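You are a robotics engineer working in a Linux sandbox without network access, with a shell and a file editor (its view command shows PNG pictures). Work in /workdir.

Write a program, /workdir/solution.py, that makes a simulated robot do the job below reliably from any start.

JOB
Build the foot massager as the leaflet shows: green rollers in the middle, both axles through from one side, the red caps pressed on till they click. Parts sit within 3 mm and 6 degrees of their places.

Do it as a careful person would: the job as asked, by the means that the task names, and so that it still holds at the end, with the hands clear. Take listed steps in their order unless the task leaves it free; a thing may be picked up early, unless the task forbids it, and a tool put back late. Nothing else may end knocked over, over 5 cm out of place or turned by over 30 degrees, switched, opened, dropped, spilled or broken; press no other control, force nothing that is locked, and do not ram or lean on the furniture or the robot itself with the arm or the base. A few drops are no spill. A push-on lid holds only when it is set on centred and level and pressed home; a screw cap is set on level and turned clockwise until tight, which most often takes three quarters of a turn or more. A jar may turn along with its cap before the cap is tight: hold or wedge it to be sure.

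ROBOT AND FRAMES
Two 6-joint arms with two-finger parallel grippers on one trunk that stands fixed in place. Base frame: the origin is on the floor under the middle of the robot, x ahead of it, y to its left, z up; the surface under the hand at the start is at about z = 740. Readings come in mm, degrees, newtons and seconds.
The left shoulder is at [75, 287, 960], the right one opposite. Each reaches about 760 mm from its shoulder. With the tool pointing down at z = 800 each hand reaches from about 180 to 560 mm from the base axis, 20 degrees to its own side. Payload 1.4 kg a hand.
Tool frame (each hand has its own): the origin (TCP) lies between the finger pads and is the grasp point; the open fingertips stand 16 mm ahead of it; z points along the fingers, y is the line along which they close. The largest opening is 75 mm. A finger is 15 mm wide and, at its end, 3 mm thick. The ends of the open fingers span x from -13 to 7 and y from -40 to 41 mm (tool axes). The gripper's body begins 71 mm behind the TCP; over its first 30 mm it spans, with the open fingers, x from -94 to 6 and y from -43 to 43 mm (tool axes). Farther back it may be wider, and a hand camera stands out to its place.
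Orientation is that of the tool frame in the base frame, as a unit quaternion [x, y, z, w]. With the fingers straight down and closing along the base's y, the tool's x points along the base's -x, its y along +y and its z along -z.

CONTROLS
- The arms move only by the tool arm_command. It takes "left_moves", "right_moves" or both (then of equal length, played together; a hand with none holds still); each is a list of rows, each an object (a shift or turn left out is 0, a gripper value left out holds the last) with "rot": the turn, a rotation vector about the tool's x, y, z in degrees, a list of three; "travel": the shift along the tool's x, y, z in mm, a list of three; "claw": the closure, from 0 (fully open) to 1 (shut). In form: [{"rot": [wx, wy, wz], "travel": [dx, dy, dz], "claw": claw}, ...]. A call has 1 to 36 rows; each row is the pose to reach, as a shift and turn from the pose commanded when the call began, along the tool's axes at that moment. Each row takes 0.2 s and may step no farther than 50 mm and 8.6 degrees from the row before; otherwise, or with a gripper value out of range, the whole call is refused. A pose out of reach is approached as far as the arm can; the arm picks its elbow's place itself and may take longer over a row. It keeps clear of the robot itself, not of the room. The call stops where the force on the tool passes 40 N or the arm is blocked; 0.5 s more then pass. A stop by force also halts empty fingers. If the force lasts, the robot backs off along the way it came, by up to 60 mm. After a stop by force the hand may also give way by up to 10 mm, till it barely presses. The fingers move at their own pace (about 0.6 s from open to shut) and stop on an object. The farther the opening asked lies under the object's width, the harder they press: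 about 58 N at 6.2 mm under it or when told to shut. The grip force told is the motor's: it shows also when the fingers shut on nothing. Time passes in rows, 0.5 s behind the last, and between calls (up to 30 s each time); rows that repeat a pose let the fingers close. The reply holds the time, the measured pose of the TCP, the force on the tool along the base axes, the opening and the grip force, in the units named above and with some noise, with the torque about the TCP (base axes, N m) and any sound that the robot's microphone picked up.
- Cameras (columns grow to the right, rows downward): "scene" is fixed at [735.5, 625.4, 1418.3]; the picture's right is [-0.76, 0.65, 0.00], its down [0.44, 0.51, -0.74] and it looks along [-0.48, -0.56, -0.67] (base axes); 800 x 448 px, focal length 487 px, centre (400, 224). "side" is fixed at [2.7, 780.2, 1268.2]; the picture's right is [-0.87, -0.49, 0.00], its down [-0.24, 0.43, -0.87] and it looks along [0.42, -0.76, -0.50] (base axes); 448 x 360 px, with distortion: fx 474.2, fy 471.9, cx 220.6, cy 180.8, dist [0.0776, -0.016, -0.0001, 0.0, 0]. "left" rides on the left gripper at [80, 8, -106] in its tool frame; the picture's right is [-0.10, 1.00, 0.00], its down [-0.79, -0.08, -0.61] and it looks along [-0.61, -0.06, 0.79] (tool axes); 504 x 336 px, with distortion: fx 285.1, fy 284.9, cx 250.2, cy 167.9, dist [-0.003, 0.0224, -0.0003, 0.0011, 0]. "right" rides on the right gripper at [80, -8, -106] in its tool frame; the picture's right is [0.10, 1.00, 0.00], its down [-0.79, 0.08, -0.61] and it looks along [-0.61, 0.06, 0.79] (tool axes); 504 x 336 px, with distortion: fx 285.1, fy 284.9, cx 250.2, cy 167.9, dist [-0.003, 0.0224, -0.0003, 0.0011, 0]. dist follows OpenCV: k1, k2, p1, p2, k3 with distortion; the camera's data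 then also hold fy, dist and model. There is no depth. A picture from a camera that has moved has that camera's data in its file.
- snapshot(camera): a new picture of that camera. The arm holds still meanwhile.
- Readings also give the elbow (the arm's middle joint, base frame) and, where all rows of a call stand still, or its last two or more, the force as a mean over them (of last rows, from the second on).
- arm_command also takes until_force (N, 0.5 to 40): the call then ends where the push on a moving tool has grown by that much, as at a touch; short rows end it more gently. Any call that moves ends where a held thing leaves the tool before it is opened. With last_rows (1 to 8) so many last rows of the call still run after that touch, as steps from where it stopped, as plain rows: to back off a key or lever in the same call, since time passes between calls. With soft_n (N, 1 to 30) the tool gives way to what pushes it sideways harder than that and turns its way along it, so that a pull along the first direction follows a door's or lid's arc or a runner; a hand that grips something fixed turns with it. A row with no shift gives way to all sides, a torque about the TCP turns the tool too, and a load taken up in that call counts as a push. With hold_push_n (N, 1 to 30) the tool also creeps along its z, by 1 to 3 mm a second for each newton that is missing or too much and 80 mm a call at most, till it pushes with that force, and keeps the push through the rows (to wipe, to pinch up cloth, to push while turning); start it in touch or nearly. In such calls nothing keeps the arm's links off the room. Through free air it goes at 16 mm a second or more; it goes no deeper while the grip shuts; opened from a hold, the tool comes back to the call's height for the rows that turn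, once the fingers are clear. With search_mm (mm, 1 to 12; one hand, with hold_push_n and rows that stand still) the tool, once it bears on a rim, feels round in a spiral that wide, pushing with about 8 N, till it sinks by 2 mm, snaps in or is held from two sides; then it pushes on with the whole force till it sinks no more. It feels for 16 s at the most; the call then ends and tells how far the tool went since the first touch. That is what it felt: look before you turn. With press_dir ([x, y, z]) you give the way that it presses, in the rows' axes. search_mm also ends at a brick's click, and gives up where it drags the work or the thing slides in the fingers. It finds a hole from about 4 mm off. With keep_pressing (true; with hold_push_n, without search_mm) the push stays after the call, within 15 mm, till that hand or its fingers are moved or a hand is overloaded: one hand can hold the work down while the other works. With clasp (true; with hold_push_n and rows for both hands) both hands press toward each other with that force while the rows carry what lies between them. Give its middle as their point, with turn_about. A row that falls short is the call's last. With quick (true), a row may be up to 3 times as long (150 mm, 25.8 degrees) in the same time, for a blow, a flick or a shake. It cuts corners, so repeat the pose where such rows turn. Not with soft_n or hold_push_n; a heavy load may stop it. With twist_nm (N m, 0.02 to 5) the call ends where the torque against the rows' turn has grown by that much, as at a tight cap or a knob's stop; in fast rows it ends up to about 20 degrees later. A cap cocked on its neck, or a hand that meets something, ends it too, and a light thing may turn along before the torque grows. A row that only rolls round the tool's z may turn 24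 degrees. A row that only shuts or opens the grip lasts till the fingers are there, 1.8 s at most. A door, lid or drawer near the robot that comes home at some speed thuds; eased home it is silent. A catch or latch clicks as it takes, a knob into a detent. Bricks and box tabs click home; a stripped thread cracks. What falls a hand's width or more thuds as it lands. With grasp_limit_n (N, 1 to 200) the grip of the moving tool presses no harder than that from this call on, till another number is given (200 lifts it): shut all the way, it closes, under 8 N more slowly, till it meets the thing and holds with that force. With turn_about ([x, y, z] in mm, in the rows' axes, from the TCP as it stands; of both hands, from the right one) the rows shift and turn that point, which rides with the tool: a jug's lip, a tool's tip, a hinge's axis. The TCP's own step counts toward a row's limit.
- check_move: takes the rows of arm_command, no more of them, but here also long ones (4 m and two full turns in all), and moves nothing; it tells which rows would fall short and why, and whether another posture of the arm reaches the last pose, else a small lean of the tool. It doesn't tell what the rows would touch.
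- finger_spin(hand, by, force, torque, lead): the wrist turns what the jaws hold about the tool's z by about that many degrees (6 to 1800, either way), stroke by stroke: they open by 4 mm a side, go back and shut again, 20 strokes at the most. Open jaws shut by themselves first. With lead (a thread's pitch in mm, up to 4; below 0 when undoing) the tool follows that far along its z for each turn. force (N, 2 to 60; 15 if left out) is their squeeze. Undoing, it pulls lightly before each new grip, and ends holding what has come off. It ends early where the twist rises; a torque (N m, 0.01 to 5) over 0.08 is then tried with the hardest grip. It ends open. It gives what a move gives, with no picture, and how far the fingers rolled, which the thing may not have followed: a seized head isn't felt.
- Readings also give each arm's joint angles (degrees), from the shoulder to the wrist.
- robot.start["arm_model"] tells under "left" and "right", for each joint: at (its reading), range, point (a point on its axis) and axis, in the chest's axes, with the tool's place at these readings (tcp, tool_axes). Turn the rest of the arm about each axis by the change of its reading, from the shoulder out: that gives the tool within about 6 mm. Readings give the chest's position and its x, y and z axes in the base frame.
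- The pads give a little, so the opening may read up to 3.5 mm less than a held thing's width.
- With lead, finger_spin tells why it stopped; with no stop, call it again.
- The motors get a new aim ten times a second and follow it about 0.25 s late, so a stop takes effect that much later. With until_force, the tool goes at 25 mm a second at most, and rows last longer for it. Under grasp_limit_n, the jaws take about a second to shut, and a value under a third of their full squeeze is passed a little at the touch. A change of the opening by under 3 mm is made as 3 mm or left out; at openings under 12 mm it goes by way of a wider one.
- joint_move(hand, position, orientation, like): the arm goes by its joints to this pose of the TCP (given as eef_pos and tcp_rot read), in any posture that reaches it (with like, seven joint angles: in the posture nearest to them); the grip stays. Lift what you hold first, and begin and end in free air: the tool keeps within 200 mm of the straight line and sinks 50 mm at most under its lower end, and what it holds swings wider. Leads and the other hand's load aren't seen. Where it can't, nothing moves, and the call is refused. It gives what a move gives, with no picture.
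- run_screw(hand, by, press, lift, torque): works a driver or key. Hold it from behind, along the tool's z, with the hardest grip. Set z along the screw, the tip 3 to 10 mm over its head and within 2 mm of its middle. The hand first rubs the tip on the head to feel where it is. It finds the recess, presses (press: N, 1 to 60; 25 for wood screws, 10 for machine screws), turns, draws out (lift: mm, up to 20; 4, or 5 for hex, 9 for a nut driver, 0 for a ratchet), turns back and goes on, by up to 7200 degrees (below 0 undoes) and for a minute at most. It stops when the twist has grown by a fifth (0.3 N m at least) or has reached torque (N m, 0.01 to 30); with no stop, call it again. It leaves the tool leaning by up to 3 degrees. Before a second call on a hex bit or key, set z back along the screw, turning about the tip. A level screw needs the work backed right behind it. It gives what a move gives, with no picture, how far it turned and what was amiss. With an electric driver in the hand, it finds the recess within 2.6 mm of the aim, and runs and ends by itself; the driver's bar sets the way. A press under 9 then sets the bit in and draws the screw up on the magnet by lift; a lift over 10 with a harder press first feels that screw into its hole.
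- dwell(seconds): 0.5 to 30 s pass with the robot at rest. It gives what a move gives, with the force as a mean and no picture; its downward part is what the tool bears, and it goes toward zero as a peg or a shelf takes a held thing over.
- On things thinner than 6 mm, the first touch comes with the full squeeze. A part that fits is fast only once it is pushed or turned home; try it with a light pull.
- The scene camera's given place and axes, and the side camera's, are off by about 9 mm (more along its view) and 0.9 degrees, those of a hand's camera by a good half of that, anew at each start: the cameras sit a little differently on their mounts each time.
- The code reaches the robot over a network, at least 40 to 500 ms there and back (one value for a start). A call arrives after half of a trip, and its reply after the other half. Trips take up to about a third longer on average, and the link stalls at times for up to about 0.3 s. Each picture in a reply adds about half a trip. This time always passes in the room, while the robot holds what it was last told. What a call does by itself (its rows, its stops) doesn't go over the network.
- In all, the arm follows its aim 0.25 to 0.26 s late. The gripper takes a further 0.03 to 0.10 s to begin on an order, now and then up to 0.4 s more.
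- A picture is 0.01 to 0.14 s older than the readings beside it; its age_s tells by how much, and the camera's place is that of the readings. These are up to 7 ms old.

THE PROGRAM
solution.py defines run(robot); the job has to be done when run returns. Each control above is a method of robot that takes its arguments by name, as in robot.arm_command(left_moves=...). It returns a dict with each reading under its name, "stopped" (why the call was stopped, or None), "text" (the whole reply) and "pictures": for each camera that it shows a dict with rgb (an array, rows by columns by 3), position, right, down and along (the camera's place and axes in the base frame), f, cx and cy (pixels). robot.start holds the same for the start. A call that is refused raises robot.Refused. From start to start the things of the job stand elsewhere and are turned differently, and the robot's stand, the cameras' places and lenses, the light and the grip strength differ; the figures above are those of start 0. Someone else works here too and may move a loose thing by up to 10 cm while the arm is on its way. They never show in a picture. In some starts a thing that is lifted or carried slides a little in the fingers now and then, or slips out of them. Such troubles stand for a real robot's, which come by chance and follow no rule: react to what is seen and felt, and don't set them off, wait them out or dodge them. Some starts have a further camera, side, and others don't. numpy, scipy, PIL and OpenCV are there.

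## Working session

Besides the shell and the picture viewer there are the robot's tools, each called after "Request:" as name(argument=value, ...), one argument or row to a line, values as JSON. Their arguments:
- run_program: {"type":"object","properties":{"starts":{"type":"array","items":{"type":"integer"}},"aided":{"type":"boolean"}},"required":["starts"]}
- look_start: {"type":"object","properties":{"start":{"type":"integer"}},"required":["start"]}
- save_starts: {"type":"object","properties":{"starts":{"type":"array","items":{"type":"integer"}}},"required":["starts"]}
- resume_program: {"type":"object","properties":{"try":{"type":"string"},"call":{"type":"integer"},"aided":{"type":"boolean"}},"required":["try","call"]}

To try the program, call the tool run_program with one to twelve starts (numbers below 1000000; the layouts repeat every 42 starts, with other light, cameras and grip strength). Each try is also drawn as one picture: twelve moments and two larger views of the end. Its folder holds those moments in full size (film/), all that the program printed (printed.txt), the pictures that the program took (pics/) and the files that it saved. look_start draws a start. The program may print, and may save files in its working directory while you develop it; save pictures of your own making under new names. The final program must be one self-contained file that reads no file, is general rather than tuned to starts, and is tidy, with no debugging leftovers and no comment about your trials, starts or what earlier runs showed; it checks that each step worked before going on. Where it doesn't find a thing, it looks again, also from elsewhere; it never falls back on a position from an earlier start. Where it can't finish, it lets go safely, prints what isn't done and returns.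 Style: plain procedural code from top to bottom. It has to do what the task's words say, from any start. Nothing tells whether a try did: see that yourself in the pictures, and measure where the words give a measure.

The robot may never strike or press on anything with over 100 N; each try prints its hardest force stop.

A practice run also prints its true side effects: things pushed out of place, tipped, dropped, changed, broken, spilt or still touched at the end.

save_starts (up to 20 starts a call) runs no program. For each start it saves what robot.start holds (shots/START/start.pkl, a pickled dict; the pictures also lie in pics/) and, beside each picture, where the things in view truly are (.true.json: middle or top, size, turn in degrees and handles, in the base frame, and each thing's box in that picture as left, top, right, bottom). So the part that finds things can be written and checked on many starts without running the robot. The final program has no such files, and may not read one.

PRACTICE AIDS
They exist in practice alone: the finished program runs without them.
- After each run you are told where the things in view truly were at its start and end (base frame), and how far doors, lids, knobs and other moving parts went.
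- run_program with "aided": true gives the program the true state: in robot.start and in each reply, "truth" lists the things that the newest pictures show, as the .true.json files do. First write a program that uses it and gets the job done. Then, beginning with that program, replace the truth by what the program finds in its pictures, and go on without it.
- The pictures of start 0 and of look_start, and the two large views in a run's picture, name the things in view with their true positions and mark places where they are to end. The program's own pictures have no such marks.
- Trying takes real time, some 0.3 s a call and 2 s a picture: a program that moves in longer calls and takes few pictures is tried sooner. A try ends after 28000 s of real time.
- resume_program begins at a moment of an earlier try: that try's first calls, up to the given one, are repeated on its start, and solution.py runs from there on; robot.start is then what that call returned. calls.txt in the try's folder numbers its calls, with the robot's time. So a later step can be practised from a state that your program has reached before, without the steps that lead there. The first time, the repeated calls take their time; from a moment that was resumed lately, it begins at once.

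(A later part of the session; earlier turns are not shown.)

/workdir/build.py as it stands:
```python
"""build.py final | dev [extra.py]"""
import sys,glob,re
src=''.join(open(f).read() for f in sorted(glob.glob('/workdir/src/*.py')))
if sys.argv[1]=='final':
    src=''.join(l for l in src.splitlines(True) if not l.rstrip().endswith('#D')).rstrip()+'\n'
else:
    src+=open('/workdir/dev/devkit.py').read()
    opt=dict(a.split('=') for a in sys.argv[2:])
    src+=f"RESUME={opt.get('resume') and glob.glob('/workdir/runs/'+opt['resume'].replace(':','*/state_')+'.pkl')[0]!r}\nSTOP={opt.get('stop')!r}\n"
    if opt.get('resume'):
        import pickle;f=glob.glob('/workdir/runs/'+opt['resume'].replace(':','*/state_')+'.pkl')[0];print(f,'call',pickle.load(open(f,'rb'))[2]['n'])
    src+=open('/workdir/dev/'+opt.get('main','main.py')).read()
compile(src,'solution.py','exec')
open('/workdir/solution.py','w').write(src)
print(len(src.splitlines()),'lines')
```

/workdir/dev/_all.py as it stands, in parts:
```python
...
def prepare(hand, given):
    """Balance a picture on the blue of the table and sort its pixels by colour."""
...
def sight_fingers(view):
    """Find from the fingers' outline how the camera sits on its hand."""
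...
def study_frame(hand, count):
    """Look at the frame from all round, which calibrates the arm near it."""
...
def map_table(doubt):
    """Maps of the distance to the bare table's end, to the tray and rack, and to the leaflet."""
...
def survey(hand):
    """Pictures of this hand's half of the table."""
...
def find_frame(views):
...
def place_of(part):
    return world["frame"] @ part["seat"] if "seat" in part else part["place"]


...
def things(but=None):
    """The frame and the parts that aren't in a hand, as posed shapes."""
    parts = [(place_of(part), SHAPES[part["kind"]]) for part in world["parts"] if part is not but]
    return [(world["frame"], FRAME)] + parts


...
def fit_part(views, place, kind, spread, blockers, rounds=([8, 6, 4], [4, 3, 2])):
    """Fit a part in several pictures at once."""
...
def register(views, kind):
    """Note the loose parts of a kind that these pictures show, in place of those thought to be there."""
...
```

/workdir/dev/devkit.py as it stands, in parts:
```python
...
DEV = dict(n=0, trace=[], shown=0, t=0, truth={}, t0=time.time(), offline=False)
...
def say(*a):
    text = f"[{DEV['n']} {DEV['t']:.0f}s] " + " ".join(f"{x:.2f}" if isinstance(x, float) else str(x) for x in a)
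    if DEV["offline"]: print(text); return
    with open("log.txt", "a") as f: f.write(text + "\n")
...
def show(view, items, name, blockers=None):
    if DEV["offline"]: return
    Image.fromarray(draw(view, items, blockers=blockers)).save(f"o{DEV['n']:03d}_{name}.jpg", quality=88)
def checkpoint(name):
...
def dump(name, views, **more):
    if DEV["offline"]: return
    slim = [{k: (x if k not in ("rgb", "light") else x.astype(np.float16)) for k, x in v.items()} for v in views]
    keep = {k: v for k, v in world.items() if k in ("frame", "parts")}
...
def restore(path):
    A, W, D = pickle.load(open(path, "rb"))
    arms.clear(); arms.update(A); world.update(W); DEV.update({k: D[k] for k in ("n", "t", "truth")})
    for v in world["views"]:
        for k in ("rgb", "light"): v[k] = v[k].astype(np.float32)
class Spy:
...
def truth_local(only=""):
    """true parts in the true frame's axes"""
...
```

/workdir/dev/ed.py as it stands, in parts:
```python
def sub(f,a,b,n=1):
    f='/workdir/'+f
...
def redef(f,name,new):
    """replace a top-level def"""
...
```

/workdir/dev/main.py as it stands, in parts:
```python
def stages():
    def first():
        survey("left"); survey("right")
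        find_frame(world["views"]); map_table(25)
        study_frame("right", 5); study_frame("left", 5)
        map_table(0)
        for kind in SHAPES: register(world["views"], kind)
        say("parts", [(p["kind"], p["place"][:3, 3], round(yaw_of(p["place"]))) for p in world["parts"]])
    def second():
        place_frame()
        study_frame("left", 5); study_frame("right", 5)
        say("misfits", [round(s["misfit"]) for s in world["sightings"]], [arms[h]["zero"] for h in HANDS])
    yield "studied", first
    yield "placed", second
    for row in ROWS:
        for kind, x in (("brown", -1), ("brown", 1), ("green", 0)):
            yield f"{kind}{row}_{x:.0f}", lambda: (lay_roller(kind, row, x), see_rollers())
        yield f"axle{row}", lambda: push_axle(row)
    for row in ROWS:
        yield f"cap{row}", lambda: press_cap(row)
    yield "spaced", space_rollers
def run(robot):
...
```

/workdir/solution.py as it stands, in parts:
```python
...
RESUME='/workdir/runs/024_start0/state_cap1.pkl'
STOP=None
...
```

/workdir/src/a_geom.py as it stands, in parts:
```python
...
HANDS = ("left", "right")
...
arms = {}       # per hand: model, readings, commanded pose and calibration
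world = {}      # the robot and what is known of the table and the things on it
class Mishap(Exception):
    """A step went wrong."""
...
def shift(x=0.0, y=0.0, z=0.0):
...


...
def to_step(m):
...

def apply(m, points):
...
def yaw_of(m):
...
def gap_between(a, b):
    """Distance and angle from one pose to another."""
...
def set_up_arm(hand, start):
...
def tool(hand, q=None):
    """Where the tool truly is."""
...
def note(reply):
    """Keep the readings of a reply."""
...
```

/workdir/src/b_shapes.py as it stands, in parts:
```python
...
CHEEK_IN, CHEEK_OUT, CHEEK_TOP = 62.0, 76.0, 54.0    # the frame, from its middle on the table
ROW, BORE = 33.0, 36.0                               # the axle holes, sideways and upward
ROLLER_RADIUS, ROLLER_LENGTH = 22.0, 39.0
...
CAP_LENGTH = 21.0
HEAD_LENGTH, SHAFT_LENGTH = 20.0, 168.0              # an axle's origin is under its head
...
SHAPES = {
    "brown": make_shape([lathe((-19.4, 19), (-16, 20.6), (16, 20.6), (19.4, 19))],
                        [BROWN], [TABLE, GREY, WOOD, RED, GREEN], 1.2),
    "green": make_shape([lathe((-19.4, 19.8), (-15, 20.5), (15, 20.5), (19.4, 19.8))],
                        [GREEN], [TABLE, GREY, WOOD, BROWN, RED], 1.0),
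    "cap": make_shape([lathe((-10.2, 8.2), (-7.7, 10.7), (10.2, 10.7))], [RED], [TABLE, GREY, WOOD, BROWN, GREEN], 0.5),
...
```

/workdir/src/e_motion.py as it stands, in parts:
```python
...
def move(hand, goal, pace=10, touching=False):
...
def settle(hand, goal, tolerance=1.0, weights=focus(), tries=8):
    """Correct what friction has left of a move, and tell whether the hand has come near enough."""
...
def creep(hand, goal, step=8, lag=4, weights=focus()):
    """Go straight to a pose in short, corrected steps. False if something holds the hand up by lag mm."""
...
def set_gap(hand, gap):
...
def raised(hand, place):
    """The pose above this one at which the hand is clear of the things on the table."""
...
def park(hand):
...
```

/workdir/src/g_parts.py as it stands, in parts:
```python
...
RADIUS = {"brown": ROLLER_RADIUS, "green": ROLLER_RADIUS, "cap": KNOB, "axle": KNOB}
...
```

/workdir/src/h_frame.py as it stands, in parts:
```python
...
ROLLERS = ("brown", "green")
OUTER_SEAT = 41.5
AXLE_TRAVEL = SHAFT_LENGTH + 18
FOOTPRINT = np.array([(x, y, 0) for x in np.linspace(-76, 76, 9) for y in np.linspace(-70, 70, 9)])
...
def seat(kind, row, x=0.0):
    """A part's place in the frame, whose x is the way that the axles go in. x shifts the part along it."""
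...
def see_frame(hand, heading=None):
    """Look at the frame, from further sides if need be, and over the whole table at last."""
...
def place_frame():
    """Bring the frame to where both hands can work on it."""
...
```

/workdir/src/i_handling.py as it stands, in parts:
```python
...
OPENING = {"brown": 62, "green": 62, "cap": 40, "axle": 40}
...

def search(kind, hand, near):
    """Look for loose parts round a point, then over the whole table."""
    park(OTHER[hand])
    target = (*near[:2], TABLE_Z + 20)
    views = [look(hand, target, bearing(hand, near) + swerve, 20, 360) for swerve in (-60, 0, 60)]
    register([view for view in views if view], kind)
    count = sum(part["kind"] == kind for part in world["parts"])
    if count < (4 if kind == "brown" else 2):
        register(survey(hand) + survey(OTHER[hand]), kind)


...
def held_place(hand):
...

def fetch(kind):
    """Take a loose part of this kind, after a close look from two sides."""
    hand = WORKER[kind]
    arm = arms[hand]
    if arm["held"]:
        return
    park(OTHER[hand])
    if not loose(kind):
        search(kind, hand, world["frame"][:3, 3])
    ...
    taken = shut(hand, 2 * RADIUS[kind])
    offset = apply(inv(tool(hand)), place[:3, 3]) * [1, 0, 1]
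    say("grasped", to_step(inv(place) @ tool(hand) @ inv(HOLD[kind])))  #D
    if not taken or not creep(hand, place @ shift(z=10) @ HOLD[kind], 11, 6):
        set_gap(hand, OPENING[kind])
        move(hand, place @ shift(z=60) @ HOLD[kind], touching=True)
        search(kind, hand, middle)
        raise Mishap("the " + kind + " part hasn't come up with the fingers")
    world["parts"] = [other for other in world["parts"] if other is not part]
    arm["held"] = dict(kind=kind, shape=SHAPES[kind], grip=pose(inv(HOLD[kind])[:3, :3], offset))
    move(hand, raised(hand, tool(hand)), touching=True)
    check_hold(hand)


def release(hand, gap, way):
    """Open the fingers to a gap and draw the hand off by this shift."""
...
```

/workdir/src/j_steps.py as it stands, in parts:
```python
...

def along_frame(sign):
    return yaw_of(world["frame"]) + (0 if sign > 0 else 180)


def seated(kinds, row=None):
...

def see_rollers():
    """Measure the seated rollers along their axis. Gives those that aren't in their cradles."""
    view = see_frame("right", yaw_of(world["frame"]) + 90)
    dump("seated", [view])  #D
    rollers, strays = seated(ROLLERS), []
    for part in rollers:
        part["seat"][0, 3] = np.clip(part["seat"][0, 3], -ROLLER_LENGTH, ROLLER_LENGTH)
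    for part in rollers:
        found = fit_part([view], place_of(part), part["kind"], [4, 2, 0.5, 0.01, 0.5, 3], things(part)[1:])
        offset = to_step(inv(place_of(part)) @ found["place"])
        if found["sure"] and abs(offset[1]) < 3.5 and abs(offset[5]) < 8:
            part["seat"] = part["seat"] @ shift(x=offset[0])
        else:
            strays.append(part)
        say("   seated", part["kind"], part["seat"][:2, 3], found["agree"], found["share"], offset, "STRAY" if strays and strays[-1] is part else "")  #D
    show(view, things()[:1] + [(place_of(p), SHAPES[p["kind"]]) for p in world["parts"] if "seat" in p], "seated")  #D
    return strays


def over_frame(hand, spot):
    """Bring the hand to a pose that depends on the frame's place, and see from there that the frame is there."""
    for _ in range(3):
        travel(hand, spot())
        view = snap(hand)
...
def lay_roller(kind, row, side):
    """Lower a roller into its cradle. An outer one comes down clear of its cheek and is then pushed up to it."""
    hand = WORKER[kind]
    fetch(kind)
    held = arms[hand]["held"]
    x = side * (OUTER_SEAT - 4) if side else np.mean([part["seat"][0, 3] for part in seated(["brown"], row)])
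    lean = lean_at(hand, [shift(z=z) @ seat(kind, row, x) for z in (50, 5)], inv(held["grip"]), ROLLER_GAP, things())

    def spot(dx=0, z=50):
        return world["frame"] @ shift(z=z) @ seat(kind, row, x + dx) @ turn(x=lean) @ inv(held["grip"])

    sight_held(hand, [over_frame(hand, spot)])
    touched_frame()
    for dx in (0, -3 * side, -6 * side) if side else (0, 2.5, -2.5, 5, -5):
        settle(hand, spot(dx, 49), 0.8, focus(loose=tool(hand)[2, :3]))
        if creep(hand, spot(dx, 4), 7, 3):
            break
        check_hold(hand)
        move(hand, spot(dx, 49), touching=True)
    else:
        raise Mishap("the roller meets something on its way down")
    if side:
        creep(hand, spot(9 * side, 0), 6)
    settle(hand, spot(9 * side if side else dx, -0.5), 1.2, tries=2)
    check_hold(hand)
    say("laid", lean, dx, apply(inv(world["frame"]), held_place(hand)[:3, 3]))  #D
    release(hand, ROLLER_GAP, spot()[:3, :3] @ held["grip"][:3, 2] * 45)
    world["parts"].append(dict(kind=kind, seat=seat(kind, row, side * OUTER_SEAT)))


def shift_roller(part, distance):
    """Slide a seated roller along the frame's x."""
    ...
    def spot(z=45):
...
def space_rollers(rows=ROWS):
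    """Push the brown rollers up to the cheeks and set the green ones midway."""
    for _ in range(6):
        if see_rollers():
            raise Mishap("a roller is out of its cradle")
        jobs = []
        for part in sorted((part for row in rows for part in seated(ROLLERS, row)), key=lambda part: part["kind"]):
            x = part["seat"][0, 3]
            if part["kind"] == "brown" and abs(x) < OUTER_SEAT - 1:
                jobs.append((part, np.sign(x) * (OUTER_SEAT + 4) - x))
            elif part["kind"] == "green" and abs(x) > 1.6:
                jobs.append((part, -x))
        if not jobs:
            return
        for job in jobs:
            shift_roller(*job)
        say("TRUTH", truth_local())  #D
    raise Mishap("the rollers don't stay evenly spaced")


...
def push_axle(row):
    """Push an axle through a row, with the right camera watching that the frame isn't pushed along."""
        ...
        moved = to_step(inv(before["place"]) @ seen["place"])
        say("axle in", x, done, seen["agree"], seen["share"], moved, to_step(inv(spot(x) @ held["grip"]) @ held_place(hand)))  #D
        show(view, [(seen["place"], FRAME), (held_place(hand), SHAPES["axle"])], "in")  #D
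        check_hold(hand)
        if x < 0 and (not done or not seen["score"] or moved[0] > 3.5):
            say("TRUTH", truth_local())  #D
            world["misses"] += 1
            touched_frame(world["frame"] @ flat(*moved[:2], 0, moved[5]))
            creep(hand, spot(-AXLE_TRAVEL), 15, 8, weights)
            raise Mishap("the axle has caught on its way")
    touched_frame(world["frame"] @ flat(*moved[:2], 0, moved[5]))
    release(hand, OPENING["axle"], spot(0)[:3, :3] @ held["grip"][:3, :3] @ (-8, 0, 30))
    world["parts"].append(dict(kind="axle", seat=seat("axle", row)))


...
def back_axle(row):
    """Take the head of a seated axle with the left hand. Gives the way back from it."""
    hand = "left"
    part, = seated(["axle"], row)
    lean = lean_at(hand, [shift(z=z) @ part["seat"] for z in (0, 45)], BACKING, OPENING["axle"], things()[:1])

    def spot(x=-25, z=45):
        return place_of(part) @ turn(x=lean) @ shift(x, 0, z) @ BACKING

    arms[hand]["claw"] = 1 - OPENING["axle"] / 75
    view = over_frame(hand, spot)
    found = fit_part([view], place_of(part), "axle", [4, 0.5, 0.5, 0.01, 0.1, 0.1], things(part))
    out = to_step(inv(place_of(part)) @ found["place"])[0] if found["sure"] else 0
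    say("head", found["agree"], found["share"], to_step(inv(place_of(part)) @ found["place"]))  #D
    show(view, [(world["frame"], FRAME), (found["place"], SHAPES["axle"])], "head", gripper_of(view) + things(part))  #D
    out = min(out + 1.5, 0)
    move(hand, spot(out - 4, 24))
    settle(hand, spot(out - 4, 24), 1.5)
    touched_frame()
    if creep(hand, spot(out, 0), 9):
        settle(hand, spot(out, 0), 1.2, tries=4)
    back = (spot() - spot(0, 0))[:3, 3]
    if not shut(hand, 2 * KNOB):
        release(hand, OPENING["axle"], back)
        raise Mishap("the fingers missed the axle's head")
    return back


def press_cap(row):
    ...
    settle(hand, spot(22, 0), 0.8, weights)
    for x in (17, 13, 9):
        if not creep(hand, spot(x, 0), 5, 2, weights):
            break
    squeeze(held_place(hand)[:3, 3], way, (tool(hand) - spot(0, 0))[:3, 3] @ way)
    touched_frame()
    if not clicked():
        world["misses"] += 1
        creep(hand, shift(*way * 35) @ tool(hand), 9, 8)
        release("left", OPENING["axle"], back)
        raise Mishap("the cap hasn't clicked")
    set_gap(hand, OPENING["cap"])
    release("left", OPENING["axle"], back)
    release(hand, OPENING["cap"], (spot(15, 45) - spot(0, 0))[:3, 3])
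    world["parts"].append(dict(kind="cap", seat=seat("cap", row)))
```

View /workdir/v/a.png

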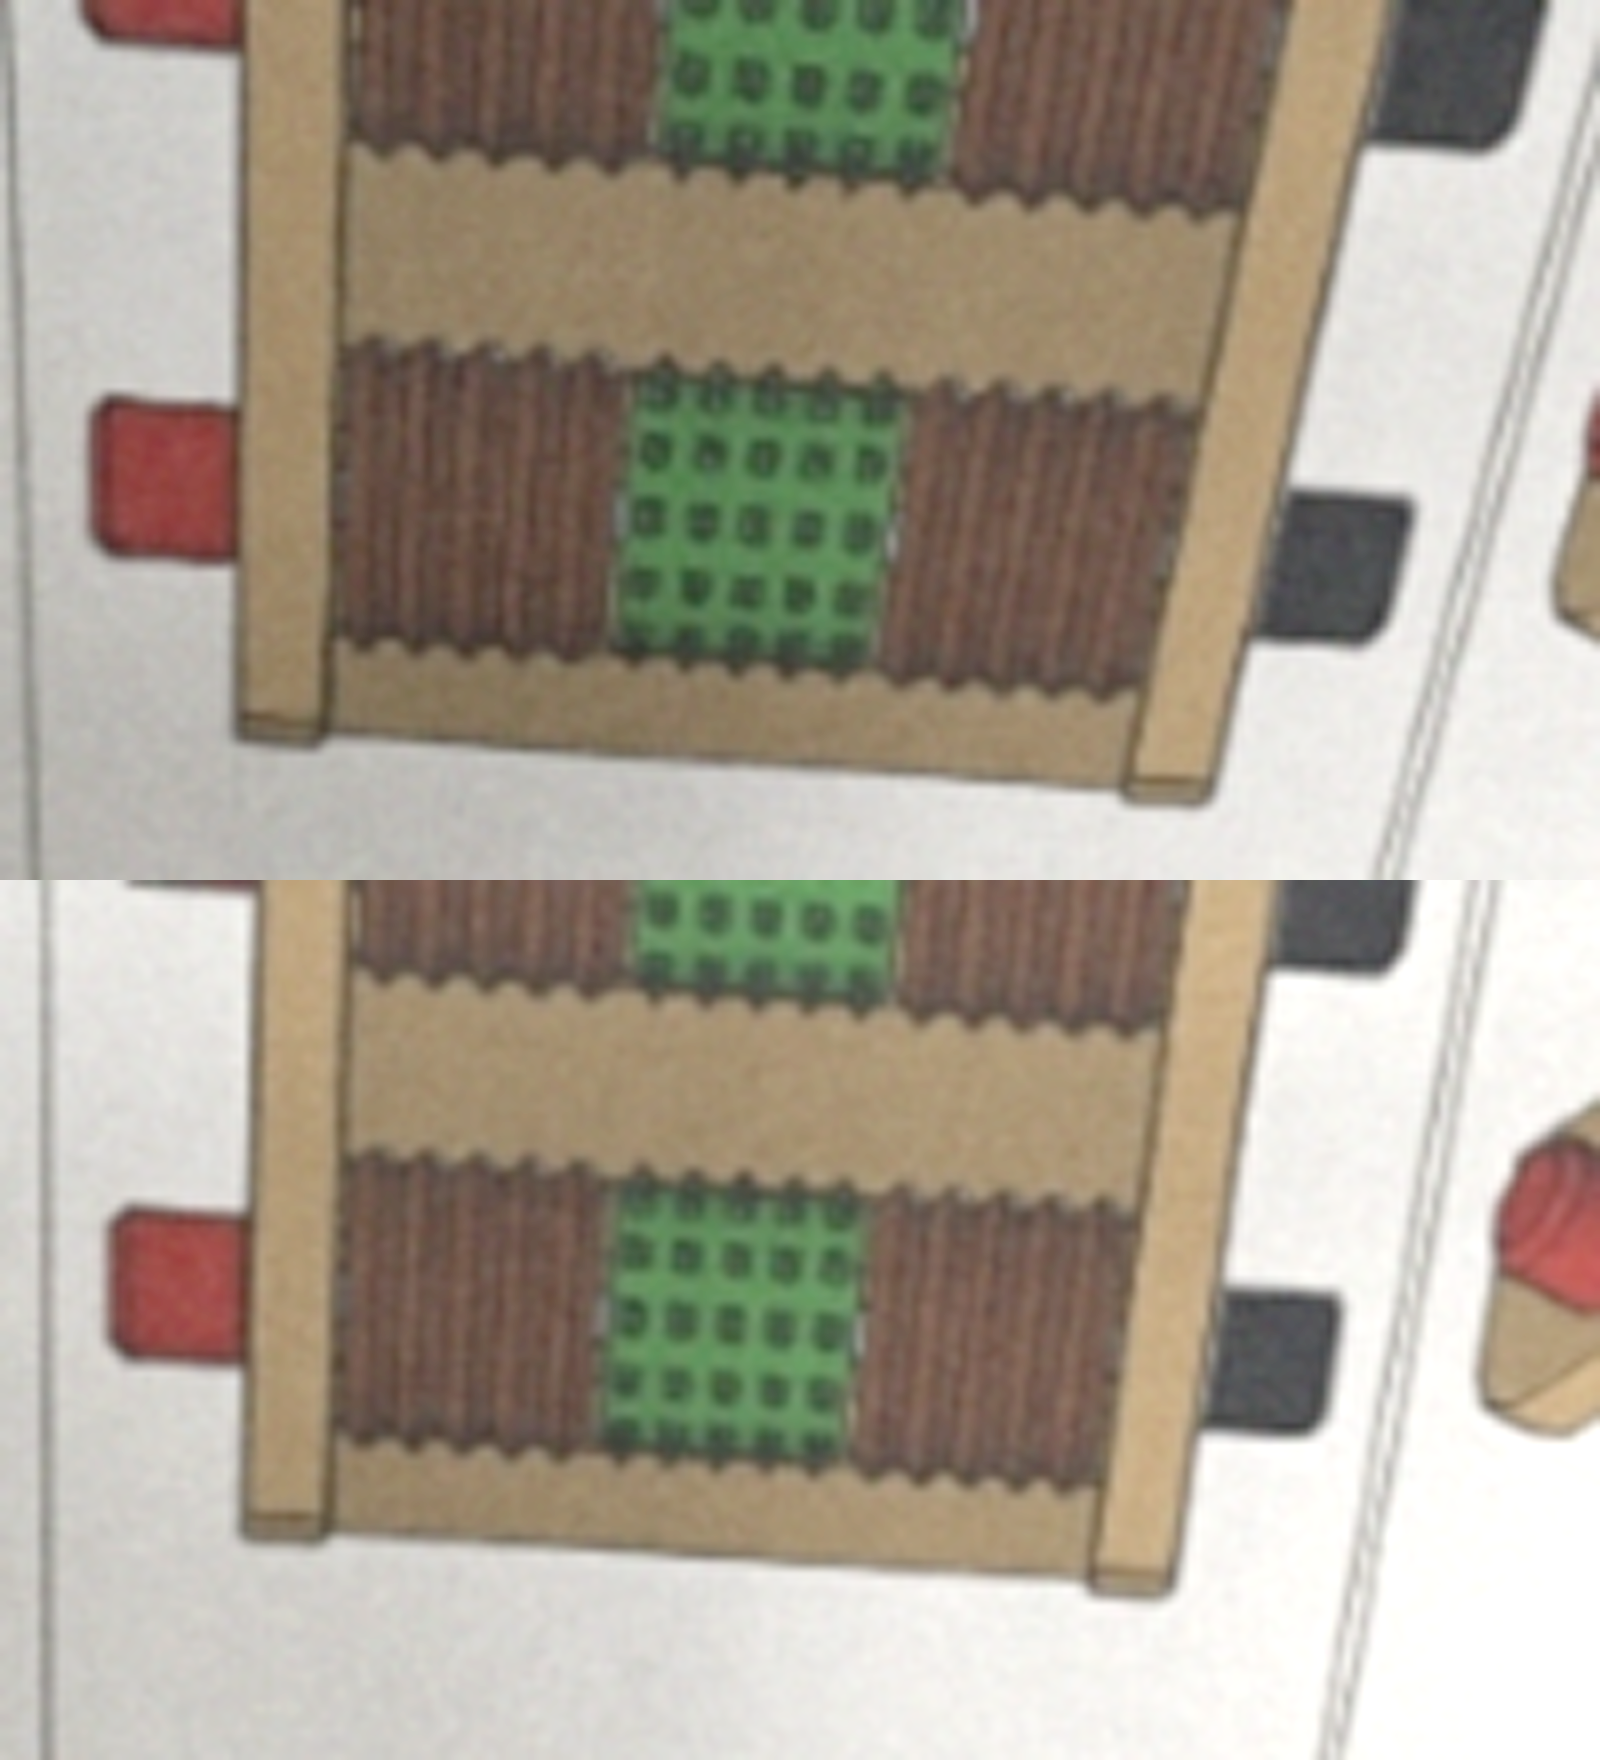

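```bash
cd /workdir; cat > /tmp/e3.py <<'EOF'
import sys; sys.path.insert(0,'/workdir/dev')
from ed import *
f='src/j_steps.py'
sub('src/h_frame.py','OUTER_SEAT = 41.5\n','PITCH = 40.7                                     # from one roller to the next\nOUTER_SEAT = CHEEK_IN - ROLLER_LENGTH / 2        # of a roller that touches its cheek\n')
redef(f,'along_frame','')
redef(f,'see_rollers','''
def see_rollers():
    """Measure the seated rollers along their axis. Those that have left their cradles count as loose again."""
    view = see_frame("right", yaw_of(world["frame"]) + 90)
    dump("seated", [view])  #D
    rollers, strays = seated(ROLLERS), []
    for part in rollers:
        part["seat"][0, 3] = np.clip(part["seat"][0, 3], -ROLLER_LENGTH, ROLLER_LENGTH)
    for part in rollers:
        found = fit_part([view], place_of(part), part["kind"], [4, 2, 0.5, 0.01, 0.5, 3], things(part)[1:])
        offset = to_step(inv(place_of(part)) @ found["place"])
        if found["sure"] and abs(offset[1]) < 3.5 and abs(offset[5]) < 8:
            part["seat"] = part["seat"] @ shift(x=offset[0])
        elif not seated(["axle"], np.sign(part["seat"][1, 3])):
            strays.append(part)
        say("   seated", part["kind"], part["seat"][:2, 3], found["agree"], found["share"], offset, "STRAY" if strays and strays[-1] is part else "")  #D
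    show(view, things()[:1] + [(place_of(p), SHAPES[p["kind"]]) for p in world["parts"] if "seat" in p], "seated")  #D
    for part in strays:
        forget(part)
    for kind in {part["kind"] for part in strays}:
        search(kind, "right", world["frame"][:3, 3])
    return view
''')
sub(f,'''    x = side * (OUTER_SEAT - 4) if side else np.mean([part["seat"][0, 3] for part in seated(["brown"], row)])
''','''    others = {part["side"]: part["seat"][0, 3] for part in seated(ROLLERS, row)}
    if not side:
        x = (others[1] + others[-1]) / 2
    else:
        x = side * max(OUTER_SEAT - 5, (OUTER_SEAT + ROLLER_LENGTH + side * others.get(0, -20 * side)) / 2)
''')
sub(f,'for dx in (0, -3 * side, -6 * side) if side else (0, 2.5, -2.5, 5, -5):','for dx in (0, 2.5, -2.5, 5, -5) if 0 in others or not side else (0, -3 * side, -6 * side):')
sub(f,'''    if side:
        creep(hand, spot(9 * side, 0), 6)
    settle(hand, spot(9 * side if side else dx, -0.5), 1.2, tries=2)
''','''    if side:
        dx = side * (OUTER_SEAT + 3) - x
        creep(hand, spot(dx, 0), 6)
    settle(hand, spot(dx, -0.5), 1.2, tries=2)
''')
sub(f,'dict(kind=kind, seat=seat(kind, row, side * OUTER_SEAT))','dict(kind=kind, side=side, seat=seat(kind, row, side * OUTER_SEAT))')
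redef(f,'space_rollers','''
def fill_row(row):
    """Lay the rollers that a row lacks: first the brown ones at the cheeks, then the green one between them."""
    for _ in range(10):
        held = arms["right"]["held"]
        if not held and seated(ROLLERS):
            see_rollers()
        there = {part["side"]: part for part in seated(ROLLERS, row)}
        lacking = [side for side in (-1, 1, 0) if side not in there]
        astray = [part for side, part in there.items() if side and side * part["seat"][0, 3] < PITCH]
        if not lacking:
            return
        if lacking == [0] and astray and not held:
            shift_roller(astray[0], astray[0]["side"] * (OUTER_SEAT + 2) - astray[0]["seat"][0, 3])
        else:
            lay_roller("brown" if lacking[0] else "green", row, lacking[0])
        say("TRUTH", truth_local())  #D
    raise Mishap("the rollers don't stay in their cradles")


def space_rollers():
    """Spread the rollers evenly, which their axles have dragged to one side."""
    for _ in range(5):
        see_rollers()
        jobs = []
        for part in seated(ROLLERS):
            x, goal = part["seat"][0, 3], part["side"] * PITCH
            if not -1.2 < (x - goal) * (part["side"] or 1) < (1.9 if part["side"] else 1.2):
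                jobs.append((part, goal - np.clip(x, -OUTER_SEAT, OUTER_SEAT)))
        if not jobs:
            return
        for part, distance in sorted(jobs, key=lambda job: -job[0]["side"] * np.sign(job[1])):
            shift_roller(part, distance)
        say("TRUTH", truth_local())  #D
    raise Mishap("the rollers don't stay evenly spaced")
''')
sub(f,'''            creep(hand, spot(-AXLE_TRAVEL), 15, 8, weights)
''','')
sub(f,'''        creep(hand, shift(*way * 35) @ tool(hand), 9, 8)
        release("left", OPENING["axle"], back)
''','')
sub(f,'''        release(hand, OPENING["axle"], back)
        raise Mishap("the fingers missed''','''        raise Mishap("the fingers missed''')
sub(f,'''    world["parts"].append(dict(kind="cap", seat=seat("cap", row)))
''','''    world["parts"].append(dict(kind="cap", seat=seat("cap", row)))
''')
g='src/i_handling.py'
sub(g,'''    world["parts"] = [other for other in world["parts"] if other is not part]
''','''    forget(part)
''')
sub(g,'''def search(kind''','''def forget(part):
    world["parts"] = [other for other in world["parts"] if other is not part]


def search(kind''')
sub(g,'''    move(hand, raised(hand, tool(hand)), touching=True)
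    check_hold(hand)
''','''    draw_back(hand)
    check_hold(hand)
''')
sub(g,'''def fetch(kind)''','''def draw_back(hand):
    """Draw a held axle out of the frame, or a cap off its axle, and raise the hand."""
    held = arms[hand]["held"]
    if held and held["kind"] in ("axle", "cap"):
        length = SHAFT_LENGTH if held["kind"] == "axle" else CAP_LENGTH / 2
        line_up = inv(world["frame"]) @ held_place(hand)
        x, y, z = apply(line_up, (length, 0, 0))
        depth = 12 + CHEEK_OUT + x if held["kind"] == "axle" else 28 + CHEEK_OUT - x
        if depth > 0 and abs(x) < 110 and abs(abs(y) - ROW) < 9 and abs(z - BORE) < 9 and abs(line_up[0, 0]) > 0.95:
            creep(hand, held_place(hand) @ shift(x=-depth) @ inv(held["grip"]), 12, 9)
    move(hand, raised(hand, tool(hand)), touching=True)


def fetch(kind)''')
open('/workdir/src/k_main.py','w').write('''# ---------------------------------------------------------------- the job

def look_round():
    """Find the frame and the parts, and calibrate both arms."""
    if not find_frame(survey("left") + survey("right")):
        raise Mishap("the frame is not to be seen")
    map_table(25)
    for hand in ("right", "left"):
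        study_frame(hand, 5)
    map_table(0)
    for kind in SHAPES:
        register(world["views"], kind)
    say("parts", [(p["kind"], p["place"][:3, 3], round(yaw_of(p["place"]))) for p in world["parts"]])  #D


def set_frame():
    """Stand the frame at the place of work and refine the calibration there."""
    place_frame()
    for hand in HANDS:
        study_frame(hand, 5)
    world["work place"] = world["frame"]
    say("misfits", [round(s["misfit"]) for s in world["sightings"]], [arms[h]["zero"] for h in HANDS])  #D


def build_row(row):
    fill_row(row)
    push_axle(row)


def check_build():
    """Space the rollers, and see that the axles and the caps are home."""
    space_rollers()
    view = see_frame("right", yaw_of(world["frame"]) + 90)
    for part in seated(["axle", "cap"]):
        found = fit_part([view], place_of(part), part["kind"], [4, 0.5, 0.5, 0.01, 0.1, 0.1], things(part))
        say("   home", part["kind"], found["agree"], found["share"], found["sure"], to_step(inv(place_of(part)) @ found["place"]))  #D


def recover():
    """Bring both hands up from the work, and look for what they have lost."""
    lost = []
    for hand in ("right", "left"):
        arm = arms[hand]
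        if arm["held"] and slipped(hand):
            lost.append((arm["held"]["kind"], hand, held_place(hand)[:3, 3]))
            arm["held"] = None
        elif not arm["held"] and arm["claw"] == 1:
            set_gap(hand, min(arm["gap"] + 14, 75))
        draw_back(hand)
        if not arm["held"]:
            arm["claw"] = 0.0
    for kind, hand, near in lost:
        search(kind, hand, near)


def attempt(step, *details):
    """Do a step, afresh after each mishap. Tells whether it was done."""
    world["misses"] = 0
    for failures in range(9):
        try:
            if failures:
                recover()
            if max(np.divide(gap_between(world.get("work place", world["frame"]), world["frame"]), (30, 10))) > 1:
                set_frame()
            step(*details)
            return True
        except (Mishap, world["robot"].Refused) as mishap:
            print("Mishap:", mishap)
            say("MISHAP", mishap, "\\n", traceback.format_exc().split("\\n")[-4:-2], truth_local())  #D
    return False


def let_go():
    """Put down what the hands hold and take them out of the way."""
    for hand in HANDS:
        try:
            recover()
            park(hand)
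        except (Mishap, world["robot"].Refused) as mishap:
            print("Mishap:", mishap)


STEPS = [("finding the parts", look_round), ("setting the frame", set_frame),
         ("the first row of rollers and its axle", build_row, 1), ("the second row and its axle", build_row, -1),
         ("the first cap", press_cap, 1), ("the second cap", press_cap, -1), ("spacing the rollers", check_build)]


def run(robot):
    world.update(robot=robot, frame=np.eye(4), sightings=[], stands=[], views=[], parts=[], sounds=[])
    for hand in HANDS:
        set_up_arm(hand, robot.start)
    note(robot.start)
    world["views"] += [sight_fingers(prepare(hand, robot.start["pictures"][hand])) for hand in HANDS]
    for i, (_, *step) in enumerate(STEPS):
        if not attempt(*step):
            print("Not done:", ", ".join(name for name, *_ in STEPS[i:]))
            break
    else:
        print("The massager is built.")
    let_go()


''')
redef(g,'check_hold','''
def slipped(hand):
    return arms[hand]["gap"] < 2 * RADIUS[arms[hand]["held"]["kind"]] - 7


def check_hold(hand):
    if slipped(hand):
        raise Mishap("the " + arms[hand]["held"]["kind"] + " part has slipped out")
''')
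open('/workdir/dev/main.py','w').write('''
NAMES = ["studied", "placed", "row1", "row-1", "cap1", "cap-1", "spaced"]
def run(robot):
    robot = Spy(robot)
    world.update(robot=robot, frame=np.eye(4), sightings=[], stands=[], views=[], parts=[], sounds=[])
    if RESUME: restore(RESUME); note(robot.start) if "left_eef_pos" in robot.start else None
    else:
        for hand in HANDS: set_up_arm(hand, robot.start)
        note(robot.start)
        world["views"] += [sight_fingers(prepare(hand, robot.start["pictures"][hand])) for hand in HANDS]
    skip = bool(RESUME)
    if RESUME and "state_mishap" in RESUME:
        first = DEV["stage"]; recover(); skip = False
    else: first = 0
    try:
        for i, (name, (_, *step)) in enumerate(zip(NAMES, STEPS)):
            if i < first: continue
            if skip: skip = not RESUME.endswith(f"state_{name}.pkl"); continue
            DEV["stage"] = i
            if not attempt(*step): say("NOT DONE", name); print("NOT DONE", name); break
            say("TRUTH", truth_local()); checkpoint(name)
            if name == STOP: break
        else: say("BUILT"); print("BUILT")
        let_go()
    except Exception:
        say(traceback.format_exc()); checkpoint("failed")
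    say("real", time.time() - DEV["t0"])
''')
sub('src/k_main.py','''truth_local())  #D
    return False''','''truth_local()); checkpoint(f"mishap{DEV['n']}")  #D
    return False''')
sub('dev/devkit.py','for k in ("n", "t", "truth")}','for k in ("n", "t", "truth", "stage") if k in D}')
EOF
python3 /tmp/e3.py && python3 build.py dev; tail -c 300 src/j_steps.py
```

```text
1976 lines
cked():
        world["misses"] += 1
        raise Mishap("the cap hasn't clicked")
    set_gap(hand, OPENING["cap"])
    release("left", OPENING["axle"], back)
    release(hand, OPENING["cap"], (spot(15, 45) - spot(0, 0))[:3, 3])
    world["parts"].append(dict(kind="cap", seat=seat("cap", row)))
```

Request:
run_program(
  starts=[2,20,7],
  aided=true,
)

```text
start 2: the program ran to its end; ended at 513 s after 340 calls; force stops 0; side effects: fr roller10 is still touched; picture: runs/027_start2/film.png
truly, at the start (base frame, mm): massager frame middle [285.0, -29.0, 767.0], turned 35.0 degrees; ribbed roller middle [426.0, -170.0, 772.0], turned 65.0 degrees; studded roller middle [426.0, -310.0, 772.0], turned -96.0 degrees; ribbed roller middle [351.0, -240.0, 772.0], turned -145.0 degrees; ribbed roller middle [351.0, -310.0, 772.0], turned -158.0 degrees; studded roller middle [351.0, -170.0, 772.0], turned -12.0 degrees; ribbed roller middle [426.0, -240.0, 772.0], turned -95.0 degrees; steel axle middle [253.0, 271.0, 760.0], turned 0.0 degrees; steel axle middle [307.0, 271.0, 760.0], turned 0.0 degrees; axle cap middle [291.0, -211.0, 761.0], turned 90.0 degrees; axle cap middle [291.0, -271.0, 761.0], turned 90.0 degrees; leaflet middle [598.0, 3.0, 873.0], turned -95.0 degrees
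truly, at the end (base frame, mm): massager frame middle [281.0, -13.0, 767.0], turned 60.0 degrees; ribbed roller middle [327.0, 2.0, 774.0], turned -30.0 degrees; studded roller middle [426.0, -310.0, 772.0], turned -96.0 degrees; ribbed roller middle [288.0, -66.0, 774.0], turned -30.0 degrees; ribbed roller middle [276.0, -327.0, 914.0], turned -178.0 degrees; studded roller middle [308.0, -32.0, 774.0], turned -30.0 degrees; ribbed roller middle [273.0, 40.0, 773.0], turned -30.0 degrees; steel axle middle [310.0, -28.0, 775.0], turned -30.0 degrees; steel axle middle [307.0, 271.0, 760.0], turned 0.0 degrees; axle cap middle [291.0, -211.0, 761.0], turned 90.0 degrees; axle cap middle [291.0, -271.0, 761.0], turned 90.0 degrees
Mishap: there is no free way for the right hand
Mishap: there is no free way for the right hand
Mishap: there is no free way for the right hand
Mishap: there is no free way for the right hand
Mishap: there is no free way for the right hand
Mishap: there is no free way for the right hand
Mishap: there is no free way for the right hand
Mishap: there is no free way for the right hand
Mishap: there is no free way for the right hand
NOT DONE row-1

start 20: the program ran to its end; ended at 934 s after 571 calls; force stops 0; side effects: none; picture: runs/027_start20/film.png
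truly, at the start (base frame, mm): massager frame middle [490.0, 105.0, 767.0], turned -136.0 degrees; ribbed roller middle [626.0, -120.0, 772.0], turned 65.0 degrees; studded roller middle [626.0, -260.0, 772.0], turned -96.0 degrees; ribbed roller middle [551.0, -190.0, 772.0], turned -145.0 degrees; ribbed roller middle [551.0, -260.0, 772.0], turned -158.0 degrees; studded roller middle [551.0, -120.0, 772.0], turned -12.0 degrees; ribbed roller middle [626.0, -190.0, 772.0], turned -96.0 degrees; steel axle middle [454.0, 321.0, 760.0], turned 0.0 degrees; steel axle middle [508.0, 321.0, 760.0], turned 0.0 degrees; axle cap middle [491.0, -161.0, 761.0], turned 90.0 degrees; axle cap middle [491.0, -221.0, 761.0], turned 90.0 degrees
truly, at the end (base frame, mm): massager frame middle [420.0, 56.0, 767.0], turned -78.0 degrees; ribbed roller middle [445.0, 99.0, 774.0], turned 12.0 degrees; studded roller middle [388.0, 47.0, 774.0], turned -168.0 degrees; ribbed roller middle [461.0, 22.0, 774.0], turned 12.0 degrees; ribbed roller middle [396.0, 9.0, 774.0], turned 12.0 degrees; studded roller middle [453.0, 60.0, 774.0], turned 12.0 degrees; ribbed roller middle [380.0, 85.0, 774.0], turned 12.0 degrees; steel axle middle [452.0, 66.0, 775.0], turned 12.0 degrees; steel axle middle [387.0, 52.0, 775.0], turned -168.0 degrees; axle cap middle [470.0, -22.0, 775.0], turned 12.0 degrees; axle cap middle [405.0, -36.0, 775.0], turned 13.0 degrees
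Mishap: the right hand has no room at the frame
Mishap: the right hand has no room at the frame
Mishap: the right hand has no room at the frame
Mishap: the right hand has no room at the frame
Mishap: the right hand has no room at the frame
Mishap: the right hand has no room at the frame
Mishap: the right hand has no room at the frame
Mishap: the right hand has no room at the frame
Mishap: the right hand has no room at the frame
NOT DONE spaced

start 7: the program ran to its end; ended at 448 s after 296 calls; force stops 0; side effects: fr axle1 is still touched; picture: runs/027_start7/film.png
truly, at the start (base frame, mm): massager frame middle [487.0, 57.0, 767.0], turned -81.0 degrees; ribbed roller middle [526.0, -120.0, 772.0], turned 65.0 degrees; studded roller middle [526.0, -260.0, 772.0], turned -96.0 degrees; ribbed roller middle [451.0, -190.0, 772.0], turned -145.0 degrees; ribbed roller middle [451.0, -260.0, 772.0], turned -158.0 degrees; studded roller middle [451.0, -120.0, 772.0], turned -12.0 degrees; ribbed roller middle [526.0, -190.0, 772.0], turned -96.0 degrees; steel axle middle [354.0, 321.0, 760.0], turned 0.0 degrees; steel axle middle [408.0, 321.0, 760.0], turned 0.0 degrees; axle cap middle [391.0, -161.0, 761.0], turned 90.0 degrees; axle cap middle [396.0, -265.0, 759.0], turned -91.0 degrees
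truly, at the end (base frame, mm): massager frame middle [428.0, 39.0, 767.0], turned -106.0 degrees; ribbed roller middle [472.0, 71.0, 773.0], turned -16.0 degrees; studded roller middle [526.0, -260.0, 772.0], turned -96.0 degrees; ribbed roller middle [449.0, -11.0, 773.0], turned -16.0 degrees; ribbed roller middle [451.0, -260.0, 772.0], turned -158.0 degrees; studded roller middle [461.0, 33.0, 773.0], turned -16.0 degrees; ribbed roller middle [526.0, -190.0, 772.0], turned -96.0 degrees; steel axle middle [354.0, 321.0, 760.0], turned 0.0 degrees; steel axle middle [509.0, 205.0, 826.0], turned -15.0 degrees; axle cap middle [391.0, -161.0, 761.0], turned 90.0 degrees; axle cap middle [396.0, -265.0, 759.0], turned -91.0 degrees; leaflet middle [791.0, 20.0, 873.0], turned -98.0 degrees
Mishap: the axle has caught on its way
Mishap: there is no free way for the left hand
Mishap: there is no free way for the left hand
Mishap: there is no free way for the left hand
Mishap: there is no free way for the left hand
Mishap: there is no free way for the left hand
Mishap: there is no free way for the left hand
Mishap: there is no free way for the left hand
Mishap: there is no free way for the left hand
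NOT DONE row1
Mishap: there is no free way for the left hand
```

```bash
cd /workdir; cat > ls1 <<'EOF'
#!/bin/bash
# ls1 prefix : short summary of runs
for d in /workdir/runs/$1*/; do echo "== $d"; grep -A1 -e MISHAP $d/log.txt | grep -v '^--' | cut -c1-${2:-170}; grep -e TEXT -e HALT -e STRAY -e 'NOT DONE' -e BUILT -e Error -e real -e 'carry ' $d/log.txt | cut -c1-170; grep TRUTH $d/log.txt | tail -1 | cut -c1-400; done
EOF
chmod +x ls1; ./ls1 027
```

```text
== /workdir/runs/027_start2/
[319 482s] MISHAP there is no free way for the right hand 
 ['  File "solution.py", line 808, in travel', '    raise Mishap("there is no free way for the " + hand + " hand")'] frame [281.0, -13.0, 767.0] 240.0 ribb[-36.   32.3  3
[321 485s] MISHAP there is no free way for the right hand 
 ['  File "solution.py", line 808, in travel', '    raise Mishap("there is no free way for the " + hand + " hand")'] frame [281.0, -13.0, 767.0] 240.0 ribb[-36.   32.3  3
[323 487s] MISHAP there is no free way for the right hand 
 ['  File "solution.py", line 808, in travel', '    raise Mishap("there is no free way for the " + hand + " hand")'] frame [281.0, -13.0, 767.0] 240.0 ribb[-36.   32.3  3
[325 490s] MISHAP there is no free way for the right hand 
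 ['  File "solution.py", line 808, in travel', '    raise Mishap("there is no free way for the " + hand + " hand")'] frame [281.0, -13.0, 767.0] 240.0 ribb[-36.   32.3  3
[327 493s] MISHAP there is no free way for the right hand 
 ['  File "solution.py", line 808, in travel', '    raise Mishap("there is no free way for the " + hand + " hand")'] frame [281.0, -13.0, 767.0] 240.0 ribb[-36.   32.3  3
[329 495s] MISHAP there is no free way for the right hand 
 ['  File "solution.py", line 808, in travel', '    raise Mishap("there is no free way for the " + hand + " hand")'] frame [281.0, -13.0, 767.0] 240.0 ribb[-36.   32.3  3
[331 498s] MISHAP there is no free way for the right hand 
 ['  File "solution.py", line 808, in travel', '    raise Mishap("there is no free way for the " + hand + " hand")'] frame [281.0, -13.0, 767.0] 240.0 ribb[-36.   32.3  3
[333 501s] MISHAP there is no free way for the right hand 
 ['  File "solution.py", line 808, in travel', '    raise Mishap("there is no free way for the " + hand + " hand")'] frame [281.0, -13.0, 767.0] 240.0 ribb[-36.   32.3  3
[335 503s] MISHAP there is no free way for the right hand 
 ['  File "solution.py", line 808, in travel', '    raise Mishap("there is no free way for the " + hand + " hand")'] frame [281.0, -13.0, 767.0] 240.0 ribb[-36.   32.3  3
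[49 85s] carry 1 1 25.37 1 14.00 (np.float64(40.0), 'left') [ 0.  0. -1.]
[335 503s] NOT DONE row-1
[340 513s] real 477.91
[301 451s] TRUTH frame [281.0, -13.0, 767.0] 240.0 ribb[-36.   32.3  34. ] ribb[42.4 32.6 34. ] stud[ 3.  32.9 34. ] ribb[-41.9 -33.4  33. ] stee[-1.5 32.6 35. ]
== /workdir/runs/027_start20/
[534 887s] MISHAP the right hand has no room at the frame 
 ['  File "solution.py", line 1162, in lean_at', '    raise Mishap("the " + hand + " hand has no room at the frame")'] frame [420.0, 56.0, 767.0] -78.0 ribb[-36.9  33.4  
[538 891s] MISHAP the right hand has no room at the frame 
 ['  File "solution.py", line 1162, in lean_at', '    raise Mishap("the " + hand + " hand has no room at the frame")'] frame [420.0, 56.0, 767.0] -78.0 ribb[-36.9  33.4  
[542 896s] MISHAP the right hand has no room at the frame 
 ['  File "solution.py", line 1162, in lean_at', '    raise Mishap("the " + hand + " hand has no room at the frame")'] frame [420.0, 56.0, 767.0] -78.0 ribb[-36.9  33.4  
[546 900s] MISHAP the right hand has no room at the frame 
 ['  File "solution.py", line 1162, in lean_at', '    raise Mishap("the " + hand + " hand has no room at the frame")'] frame [420.0, 56.0, 767.0] -78.0 ribb[-36.9  33.4  
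[550 905s] MISHAP the right hand has no room at the frame 
 ['  File "solution.py", line 1162, in lean_at', '    raise Mishap("the " + hand + " hand has no room at the frame")'] frame [420.0, 56.0, 767.0] -78.0 ribb[-36.9  33.4  
[554 910s] MISHAP the right hand has no room at the frame 
 ['  File "solution.py", line 1162, in lean_at', '    raise Mishap("the " + hand + " hand has no room at the frame")'] frame [420.0, 56.0, 767.0] -78.0 ribb[-36.9  33.4  
[558 915s] MISHAP the right hand has no room at the frame 
 ['  File "solution.py", line 1162, in lean_at', '    raise Mishap("the " + hand + " hand has no room at the frame")'] frame [420.0, 56.0, 767.0] -78.0 ribb[-36.9  33.4  
[562 919s] MISHAP the right hand has no room at the frame 
 ['  File "solution.py", line 1162, in lean_at', '    raise Mishap("the " + hand + " hand has no room at the frame")'] frame [420.0, 56.0, 767.0] -78.0 ribb[-36.9  33.4  
[566 924s] MISHAP the right hand has no room at the frame 
 ['  File "solution.py", line 1162, in lean_at', '    raise Mishap("the " + hand + " hand has no room at the frame")'] frame [420.0, 56.0, 767.0] -78.0 ribb[-36.9  33.4  
[48 96s] carry 1 1 57.48 1 14.00 (np.float64(39.148145657226706), 'left') [ 0.   0.3 -1. ]
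[475 783s] TEXT ['heard: snap']
[525 866s] TEXT ['heard: snap']
[566 924s] NOT DONE spaced
[571 934s] real 1004.39
[531 876s] TRUTH frame [420.0, 56.0, 767.0] -78.0 ribb[-36.9  33.4  34. ] stud[  2.2 -33.2  34. ] ribb[41.8 33.  34. ] ribb[ 41.  -33.2  34. ] stud[ 2.9 33.1 34. ] ribb[-36.7 -33.1  34. ] stee[-3.1 33.4 35. ] stee[ -2.9 -33.1  35. ] axle[86.7 32.7 35. ] axle[ 86.9 -33.8  35. ]
== /workdir/runs/027_start7/
[265 406s] MISHAP the axle has caught on its way 
 ['  File "solution.py", line 1657, in push_axle', '    raise Mishap("the axle has caught on its way")'] frame [428.0, 39.0, 767.0] -106.0 ribb[-36.6  33.2  35. ]89 ribb[
[277 420s] MISHAP there is no free way for the left hand 
 ['  File "solution.py", line 808, in travel', '    raise Mishap("there is no free way for the " + hand + " hand")'] frame [428.0, 39.0, 767.0] -106.0 ribb[-42.9  33.5  3
[279 423s] MISHAP there is no free way for the left hand 
 ['  File "solution.py", line 808, in travel', '    raise Mishap("there is no free way for the " + hand + " hand")'] frame [428.0, 39.0, 767.0] -106.0 ribb[-42.9  33.5  3
[281 426s] MISHAP there is no free way for the left hand 
 ['  File "solution.py", line 808, in travel', '    raise Mishap("there is no free way for the " + hand + " hand")'] frame [428.0, 39.0, 767.0] -106.0 ribb[-42.9  33.5  3
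[283 428s] MISHAP there is no free way for the left hand 
 ['  File "solution.py", line 808, in travel', '    raise Mishap("there is no free way for the " + hand + " hand")'] frame [428.0, 39.0, 767.0] -106.0 ribb[-42.9  33.5  3
[285 431s] MISHAP there is no free way for the left hand 
 ['  File "solution.py", line 808, in travel', '    raise Mishap("there is no free way for the " + hand + " hand")'] frame [428.0, 39.0, 767.0] -106.0 ribb[-42.9  33.5  3
[287 434s] MISHAP there is no free way for the left hand 
 ['  File "solution.py", line 808, in travel', '    raise Mishap("there is no free way for the " + hand + " hand")'] frame [428.0, 39.0, 767.0] -106.0 ribb[-42.9  33.5  3
[289 436s] MISHAP there is no free way for the left hand 
 ['  File "solution.py", line 808, in travel', '    raise Mishap("there is no free way for the " + hand + " hand")'] frame [428.0, 39.0, 767.0] -106.0 ribb[-42.9  33.5  3
[291 439s] MISHAP there is no free way for the left hand 
 ['  File "solution.py", line 808, in travel', '    raise Mishap("there is no free way for the " + hand + " hand")'] frame [428.0, 39.0, 767.0] -106.0 ribb[-42.9  33.5  3
[49 88s] carry 1 1 -24.26 1 14.00 (np.float64(40.0), 'left') [ 0.  0. -1.]
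[291 439s] NOT DONE row1
[296 448s] real 408.11
[265 406s] TRUTH frame [428.0, 39.0, 767.0] -106.0 ribb[-36.6  33.2  35. ]89 ribb[42.3 34.  33. ] stud[ 2.7 34.1 36. ]89 stee[-69.8  33.   36. ]89
```

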